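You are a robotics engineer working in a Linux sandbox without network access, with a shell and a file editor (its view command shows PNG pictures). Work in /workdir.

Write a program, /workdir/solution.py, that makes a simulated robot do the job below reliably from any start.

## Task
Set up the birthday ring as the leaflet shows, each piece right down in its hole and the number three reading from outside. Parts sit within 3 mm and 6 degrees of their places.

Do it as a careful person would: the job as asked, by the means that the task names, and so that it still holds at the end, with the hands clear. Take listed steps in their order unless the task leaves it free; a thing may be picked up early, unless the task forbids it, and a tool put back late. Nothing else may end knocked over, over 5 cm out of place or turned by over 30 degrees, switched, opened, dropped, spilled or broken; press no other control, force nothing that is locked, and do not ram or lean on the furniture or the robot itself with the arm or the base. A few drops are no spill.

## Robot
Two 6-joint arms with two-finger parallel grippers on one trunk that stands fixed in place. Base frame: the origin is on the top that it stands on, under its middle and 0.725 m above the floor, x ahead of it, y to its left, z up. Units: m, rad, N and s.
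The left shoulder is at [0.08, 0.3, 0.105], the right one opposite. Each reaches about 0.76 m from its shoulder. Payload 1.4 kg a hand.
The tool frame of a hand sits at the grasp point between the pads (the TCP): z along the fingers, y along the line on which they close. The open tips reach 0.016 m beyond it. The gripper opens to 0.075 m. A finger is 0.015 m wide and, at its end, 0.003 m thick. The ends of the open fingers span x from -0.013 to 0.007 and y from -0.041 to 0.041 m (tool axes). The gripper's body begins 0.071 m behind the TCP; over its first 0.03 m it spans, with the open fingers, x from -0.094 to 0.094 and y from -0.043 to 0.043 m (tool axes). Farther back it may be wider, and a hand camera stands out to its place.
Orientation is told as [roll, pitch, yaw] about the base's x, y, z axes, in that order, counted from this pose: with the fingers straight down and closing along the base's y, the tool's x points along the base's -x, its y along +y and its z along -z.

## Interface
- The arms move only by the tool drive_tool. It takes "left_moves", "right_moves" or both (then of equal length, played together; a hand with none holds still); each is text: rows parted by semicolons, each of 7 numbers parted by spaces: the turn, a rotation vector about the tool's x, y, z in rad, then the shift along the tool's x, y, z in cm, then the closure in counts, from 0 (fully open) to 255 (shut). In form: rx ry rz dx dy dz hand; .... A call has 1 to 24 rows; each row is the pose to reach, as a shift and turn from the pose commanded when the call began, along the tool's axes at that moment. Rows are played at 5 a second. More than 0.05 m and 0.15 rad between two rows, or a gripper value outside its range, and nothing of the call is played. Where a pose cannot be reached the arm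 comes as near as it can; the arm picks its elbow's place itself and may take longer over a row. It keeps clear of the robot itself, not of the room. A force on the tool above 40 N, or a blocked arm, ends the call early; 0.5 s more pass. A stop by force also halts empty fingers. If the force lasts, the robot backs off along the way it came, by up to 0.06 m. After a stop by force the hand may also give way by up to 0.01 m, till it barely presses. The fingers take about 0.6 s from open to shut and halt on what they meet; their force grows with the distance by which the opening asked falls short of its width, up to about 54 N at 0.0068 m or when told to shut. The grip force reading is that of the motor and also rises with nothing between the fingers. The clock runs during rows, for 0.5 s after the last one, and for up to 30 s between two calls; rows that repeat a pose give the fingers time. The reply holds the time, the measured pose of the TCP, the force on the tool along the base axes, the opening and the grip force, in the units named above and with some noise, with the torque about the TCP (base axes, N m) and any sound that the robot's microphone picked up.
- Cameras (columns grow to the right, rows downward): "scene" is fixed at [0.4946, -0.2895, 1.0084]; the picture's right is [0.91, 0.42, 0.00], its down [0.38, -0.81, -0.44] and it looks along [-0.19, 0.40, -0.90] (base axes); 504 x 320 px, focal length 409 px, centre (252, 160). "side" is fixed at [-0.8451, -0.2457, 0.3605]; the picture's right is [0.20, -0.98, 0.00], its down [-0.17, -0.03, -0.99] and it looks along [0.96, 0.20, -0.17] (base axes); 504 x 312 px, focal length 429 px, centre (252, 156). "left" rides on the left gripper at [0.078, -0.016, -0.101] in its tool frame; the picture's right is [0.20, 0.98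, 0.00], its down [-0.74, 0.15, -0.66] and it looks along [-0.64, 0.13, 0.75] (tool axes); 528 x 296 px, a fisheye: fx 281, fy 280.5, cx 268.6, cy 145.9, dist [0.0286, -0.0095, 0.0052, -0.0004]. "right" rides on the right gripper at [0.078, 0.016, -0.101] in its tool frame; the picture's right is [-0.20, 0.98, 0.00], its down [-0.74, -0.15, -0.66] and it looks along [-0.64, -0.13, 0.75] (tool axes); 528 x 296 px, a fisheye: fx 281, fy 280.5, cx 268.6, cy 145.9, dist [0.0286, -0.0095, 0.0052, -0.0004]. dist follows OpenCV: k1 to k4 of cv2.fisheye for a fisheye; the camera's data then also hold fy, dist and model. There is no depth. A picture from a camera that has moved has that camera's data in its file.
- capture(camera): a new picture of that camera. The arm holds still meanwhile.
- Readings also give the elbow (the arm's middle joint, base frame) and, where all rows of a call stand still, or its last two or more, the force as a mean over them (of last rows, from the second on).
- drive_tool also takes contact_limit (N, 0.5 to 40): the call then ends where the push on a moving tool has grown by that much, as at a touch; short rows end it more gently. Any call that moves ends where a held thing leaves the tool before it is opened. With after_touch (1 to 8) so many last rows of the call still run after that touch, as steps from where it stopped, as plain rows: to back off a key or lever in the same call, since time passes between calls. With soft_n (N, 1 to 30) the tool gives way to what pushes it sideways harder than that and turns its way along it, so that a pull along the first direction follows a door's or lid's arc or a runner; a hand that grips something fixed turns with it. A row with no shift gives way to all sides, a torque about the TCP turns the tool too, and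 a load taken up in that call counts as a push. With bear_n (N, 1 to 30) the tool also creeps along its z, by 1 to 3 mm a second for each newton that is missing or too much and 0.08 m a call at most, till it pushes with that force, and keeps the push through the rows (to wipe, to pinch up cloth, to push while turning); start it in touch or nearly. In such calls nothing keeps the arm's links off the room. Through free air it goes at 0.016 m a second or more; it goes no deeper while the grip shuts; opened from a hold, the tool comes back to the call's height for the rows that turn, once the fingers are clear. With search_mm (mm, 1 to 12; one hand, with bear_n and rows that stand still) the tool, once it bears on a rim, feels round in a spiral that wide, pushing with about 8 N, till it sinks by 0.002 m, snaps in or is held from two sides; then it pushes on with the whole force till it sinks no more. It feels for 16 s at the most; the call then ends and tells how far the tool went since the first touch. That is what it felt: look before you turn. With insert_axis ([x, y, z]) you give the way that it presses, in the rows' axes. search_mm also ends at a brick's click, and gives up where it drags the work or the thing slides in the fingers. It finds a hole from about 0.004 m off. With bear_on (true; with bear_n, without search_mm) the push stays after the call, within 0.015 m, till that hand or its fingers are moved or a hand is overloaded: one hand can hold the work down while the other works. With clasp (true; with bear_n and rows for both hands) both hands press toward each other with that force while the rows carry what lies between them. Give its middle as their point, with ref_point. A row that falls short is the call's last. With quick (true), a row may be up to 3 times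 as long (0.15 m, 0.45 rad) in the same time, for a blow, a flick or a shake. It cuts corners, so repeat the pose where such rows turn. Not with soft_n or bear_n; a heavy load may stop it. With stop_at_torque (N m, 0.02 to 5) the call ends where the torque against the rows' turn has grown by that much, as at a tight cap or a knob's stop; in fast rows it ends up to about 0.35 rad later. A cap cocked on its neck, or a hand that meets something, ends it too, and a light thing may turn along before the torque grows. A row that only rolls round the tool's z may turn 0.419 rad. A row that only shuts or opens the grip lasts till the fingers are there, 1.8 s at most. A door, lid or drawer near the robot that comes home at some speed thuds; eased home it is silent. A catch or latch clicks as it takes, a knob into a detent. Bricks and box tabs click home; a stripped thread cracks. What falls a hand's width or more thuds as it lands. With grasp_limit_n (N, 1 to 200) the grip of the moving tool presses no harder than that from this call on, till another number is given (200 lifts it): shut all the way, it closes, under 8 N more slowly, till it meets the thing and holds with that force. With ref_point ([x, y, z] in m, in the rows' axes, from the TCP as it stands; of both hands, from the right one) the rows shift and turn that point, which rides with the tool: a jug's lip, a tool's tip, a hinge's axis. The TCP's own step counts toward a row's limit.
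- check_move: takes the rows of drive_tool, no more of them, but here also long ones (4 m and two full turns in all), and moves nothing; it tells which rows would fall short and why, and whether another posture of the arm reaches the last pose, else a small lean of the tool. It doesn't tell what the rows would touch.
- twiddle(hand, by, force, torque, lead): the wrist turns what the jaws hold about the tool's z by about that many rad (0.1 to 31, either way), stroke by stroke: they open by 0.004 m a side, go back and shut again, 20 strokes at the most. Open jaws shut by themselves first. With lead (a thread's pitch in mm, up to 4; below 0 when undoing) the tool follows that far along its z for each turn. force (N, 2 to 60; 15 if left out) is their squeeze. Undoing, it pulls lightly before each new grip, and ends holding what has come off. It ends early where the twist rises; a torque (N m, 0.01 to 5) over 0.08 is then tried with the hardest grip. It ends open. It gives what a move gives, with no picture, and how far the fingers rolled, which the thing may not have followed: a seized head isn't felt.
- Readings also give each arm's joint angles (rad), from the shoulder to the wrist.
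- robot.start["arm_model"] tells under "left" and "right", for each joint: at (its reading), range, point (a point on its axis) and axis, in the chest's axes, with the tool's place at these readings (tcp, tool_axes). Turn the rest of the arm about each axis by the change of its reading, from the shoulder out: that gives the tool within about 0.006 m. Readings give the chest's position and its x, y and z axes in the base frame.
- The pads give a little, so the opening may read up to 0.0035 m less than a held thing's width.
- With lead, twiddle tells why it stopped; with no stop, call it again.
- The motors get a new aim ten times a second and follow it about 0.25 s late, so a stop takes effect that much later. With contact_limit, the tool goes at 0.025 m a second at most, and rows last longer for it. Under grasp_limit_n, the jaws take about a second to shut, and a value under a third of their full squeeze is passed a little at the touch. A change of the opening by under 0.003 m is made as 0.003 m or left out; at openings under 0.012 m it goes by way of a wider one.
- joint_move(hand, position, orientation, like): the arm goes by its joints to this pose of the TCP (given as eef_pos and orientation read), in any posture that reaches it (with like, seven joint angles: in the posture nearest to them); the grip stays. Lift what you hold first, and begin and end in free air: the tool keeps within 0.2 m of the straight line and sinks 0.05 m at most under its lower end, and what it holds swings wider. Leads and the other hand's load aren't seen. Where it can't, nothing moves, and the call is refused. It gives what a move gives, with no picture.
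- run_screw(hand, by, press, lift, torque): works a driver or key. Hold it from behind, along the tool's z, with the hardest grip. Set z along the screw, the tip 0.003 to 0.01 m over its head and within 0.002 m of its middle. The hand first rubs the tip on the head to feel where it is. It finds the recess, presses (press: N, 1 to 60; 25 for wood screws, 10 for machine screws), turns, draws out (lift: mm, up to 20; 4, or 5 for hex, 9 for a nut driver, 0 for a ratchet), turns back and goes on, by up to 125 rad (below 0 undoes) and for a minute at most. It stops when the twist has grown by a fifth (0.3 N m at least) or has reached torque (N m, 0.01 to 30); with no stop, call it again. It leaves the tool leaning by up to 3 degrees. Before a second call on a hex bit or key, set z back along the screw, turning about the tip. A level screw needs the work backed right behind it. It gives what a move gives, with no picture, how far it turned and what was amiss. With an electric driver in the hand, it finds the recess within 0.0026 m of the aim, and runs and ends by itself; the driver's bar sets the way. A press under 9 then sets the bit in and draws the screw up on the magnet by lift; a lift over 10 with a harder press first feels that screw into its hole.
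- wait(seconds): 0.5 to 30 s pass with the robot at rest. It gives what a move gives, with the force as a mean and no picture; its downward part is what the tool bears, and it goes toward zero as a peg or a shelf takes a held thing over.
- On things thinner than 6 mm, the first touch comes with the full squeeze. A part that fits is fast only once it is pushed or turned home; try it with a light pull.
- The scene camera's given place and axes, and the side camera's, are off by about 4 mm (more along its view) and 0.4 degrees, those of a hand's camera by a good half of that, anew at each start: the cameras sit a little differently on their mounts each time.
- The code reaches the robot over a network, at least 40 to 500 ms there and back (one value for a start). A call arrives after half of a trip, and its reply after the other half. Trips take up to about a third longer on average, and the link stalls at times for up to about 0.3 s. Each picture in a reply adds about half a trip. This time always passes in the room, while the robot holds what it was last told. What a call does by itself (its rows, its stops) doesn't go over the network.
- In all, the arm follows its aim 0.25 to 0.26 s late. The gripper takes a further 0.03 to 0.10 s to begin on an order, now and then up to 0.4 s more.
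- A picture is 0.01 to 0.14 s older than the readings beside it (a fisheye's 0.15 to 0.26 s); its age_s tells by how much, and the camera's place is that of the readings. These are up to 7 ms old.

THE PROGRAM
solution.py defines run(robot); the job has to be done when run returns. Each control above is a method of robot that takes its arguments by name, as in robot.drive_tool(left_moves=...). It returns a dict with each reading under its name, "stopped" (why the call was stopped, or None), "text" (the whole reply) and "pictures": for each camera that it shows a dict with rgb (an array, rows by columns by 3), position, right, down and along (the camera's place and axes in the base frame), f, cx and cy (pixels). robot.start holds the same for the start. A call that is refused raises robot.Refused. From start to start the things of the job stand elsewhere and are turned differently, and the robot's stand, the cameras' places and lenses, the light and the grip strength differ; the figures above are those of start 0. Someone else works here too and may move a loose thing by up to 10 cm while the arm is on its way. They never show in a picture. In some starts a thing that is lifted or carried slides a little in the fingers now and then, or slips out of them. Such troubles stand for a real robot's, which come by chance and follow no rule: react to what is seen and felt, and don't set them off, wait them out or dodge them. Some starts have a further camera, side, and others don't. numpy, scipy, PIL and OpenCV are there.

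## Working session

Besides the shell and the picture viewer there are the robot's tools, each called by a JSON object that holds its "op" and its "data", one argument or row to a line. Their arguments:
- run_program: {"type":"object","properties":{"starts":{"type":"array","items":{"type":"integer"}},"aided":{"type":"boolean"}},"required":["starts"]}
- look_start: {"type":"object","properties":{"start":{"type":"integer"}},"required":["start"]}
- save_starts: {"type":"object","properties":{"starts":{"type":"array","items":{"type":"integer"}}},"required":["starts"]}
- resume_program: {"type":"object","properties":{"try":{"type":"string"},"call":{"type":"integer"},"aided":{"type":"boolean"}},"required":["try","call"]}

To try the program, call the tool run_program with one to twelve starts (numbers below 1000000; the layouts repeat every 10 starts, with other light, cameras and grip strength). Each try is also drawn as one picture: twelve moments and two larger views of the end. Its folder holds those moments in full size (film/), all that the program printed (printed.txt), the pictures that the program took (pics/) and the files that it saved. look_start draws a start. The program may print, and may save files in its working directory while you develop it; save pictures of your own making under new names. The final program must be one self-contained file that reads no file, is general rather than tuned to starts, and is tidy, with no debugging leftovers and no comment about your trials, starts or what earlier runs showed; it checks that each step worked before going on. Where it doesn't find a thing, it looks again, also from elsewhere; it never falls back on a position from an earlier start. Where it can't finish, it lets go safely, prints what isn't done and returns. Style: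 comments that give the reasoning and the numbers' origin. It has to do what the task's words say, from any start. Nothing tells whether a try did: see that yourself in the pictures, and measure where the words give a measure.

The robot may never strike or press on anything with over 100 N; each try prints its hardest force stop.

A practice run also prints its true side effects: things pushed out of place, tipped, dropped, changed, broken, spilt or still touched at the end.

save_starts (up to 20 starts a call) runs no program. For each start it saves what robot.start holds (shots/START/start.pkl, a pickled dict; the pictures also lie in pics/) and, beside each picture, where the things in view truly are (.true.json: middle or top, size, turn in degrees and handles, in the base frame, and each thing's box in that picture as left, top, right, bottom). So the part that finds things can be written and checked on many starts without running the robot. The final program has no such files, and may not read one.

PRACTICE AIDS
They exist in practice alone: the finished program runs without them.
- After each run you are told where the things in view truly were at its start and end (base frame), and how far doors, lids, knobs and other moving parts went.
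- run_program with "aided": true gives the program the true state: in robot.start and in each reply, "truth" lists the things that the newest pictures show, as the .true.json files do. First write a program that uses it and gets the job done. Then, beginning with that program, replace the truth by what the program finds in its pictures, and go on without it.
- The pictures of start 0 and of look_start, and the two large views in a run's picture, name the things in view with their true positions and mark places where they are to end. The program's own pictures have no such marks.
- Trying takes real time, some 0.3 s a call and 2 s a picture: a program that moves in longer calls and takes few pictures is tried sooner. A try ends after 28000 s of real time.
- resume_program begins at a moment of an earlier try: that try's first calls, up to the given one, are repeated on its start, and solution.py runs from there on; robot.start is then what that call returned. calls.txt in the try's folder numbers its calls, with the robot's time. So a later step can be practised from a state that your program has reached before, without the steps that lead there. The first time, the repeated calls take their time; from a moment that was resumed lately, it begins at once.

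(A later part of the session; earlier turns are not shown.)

View /tmp/end.png

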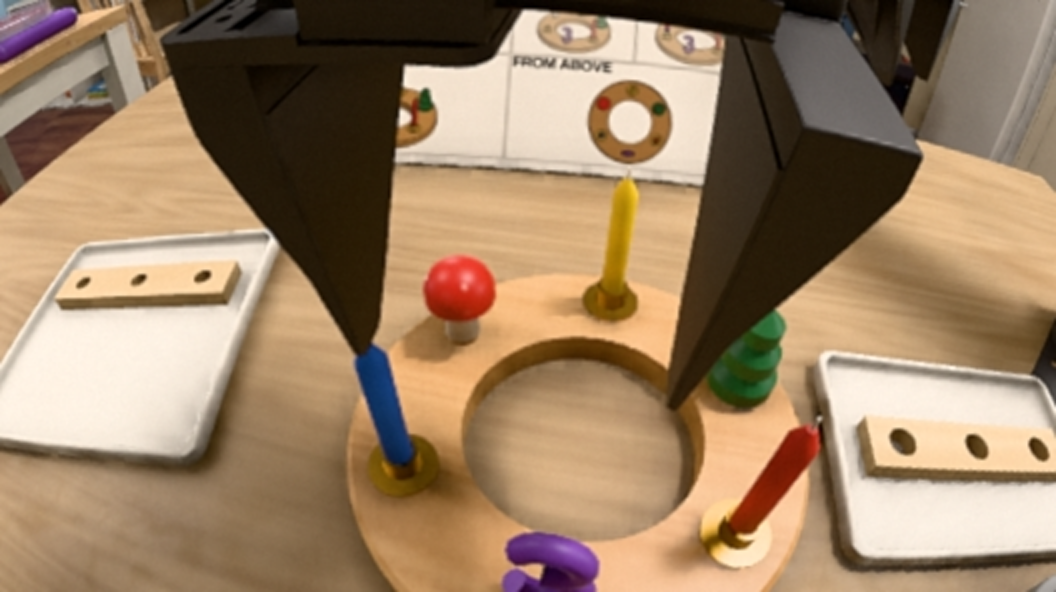

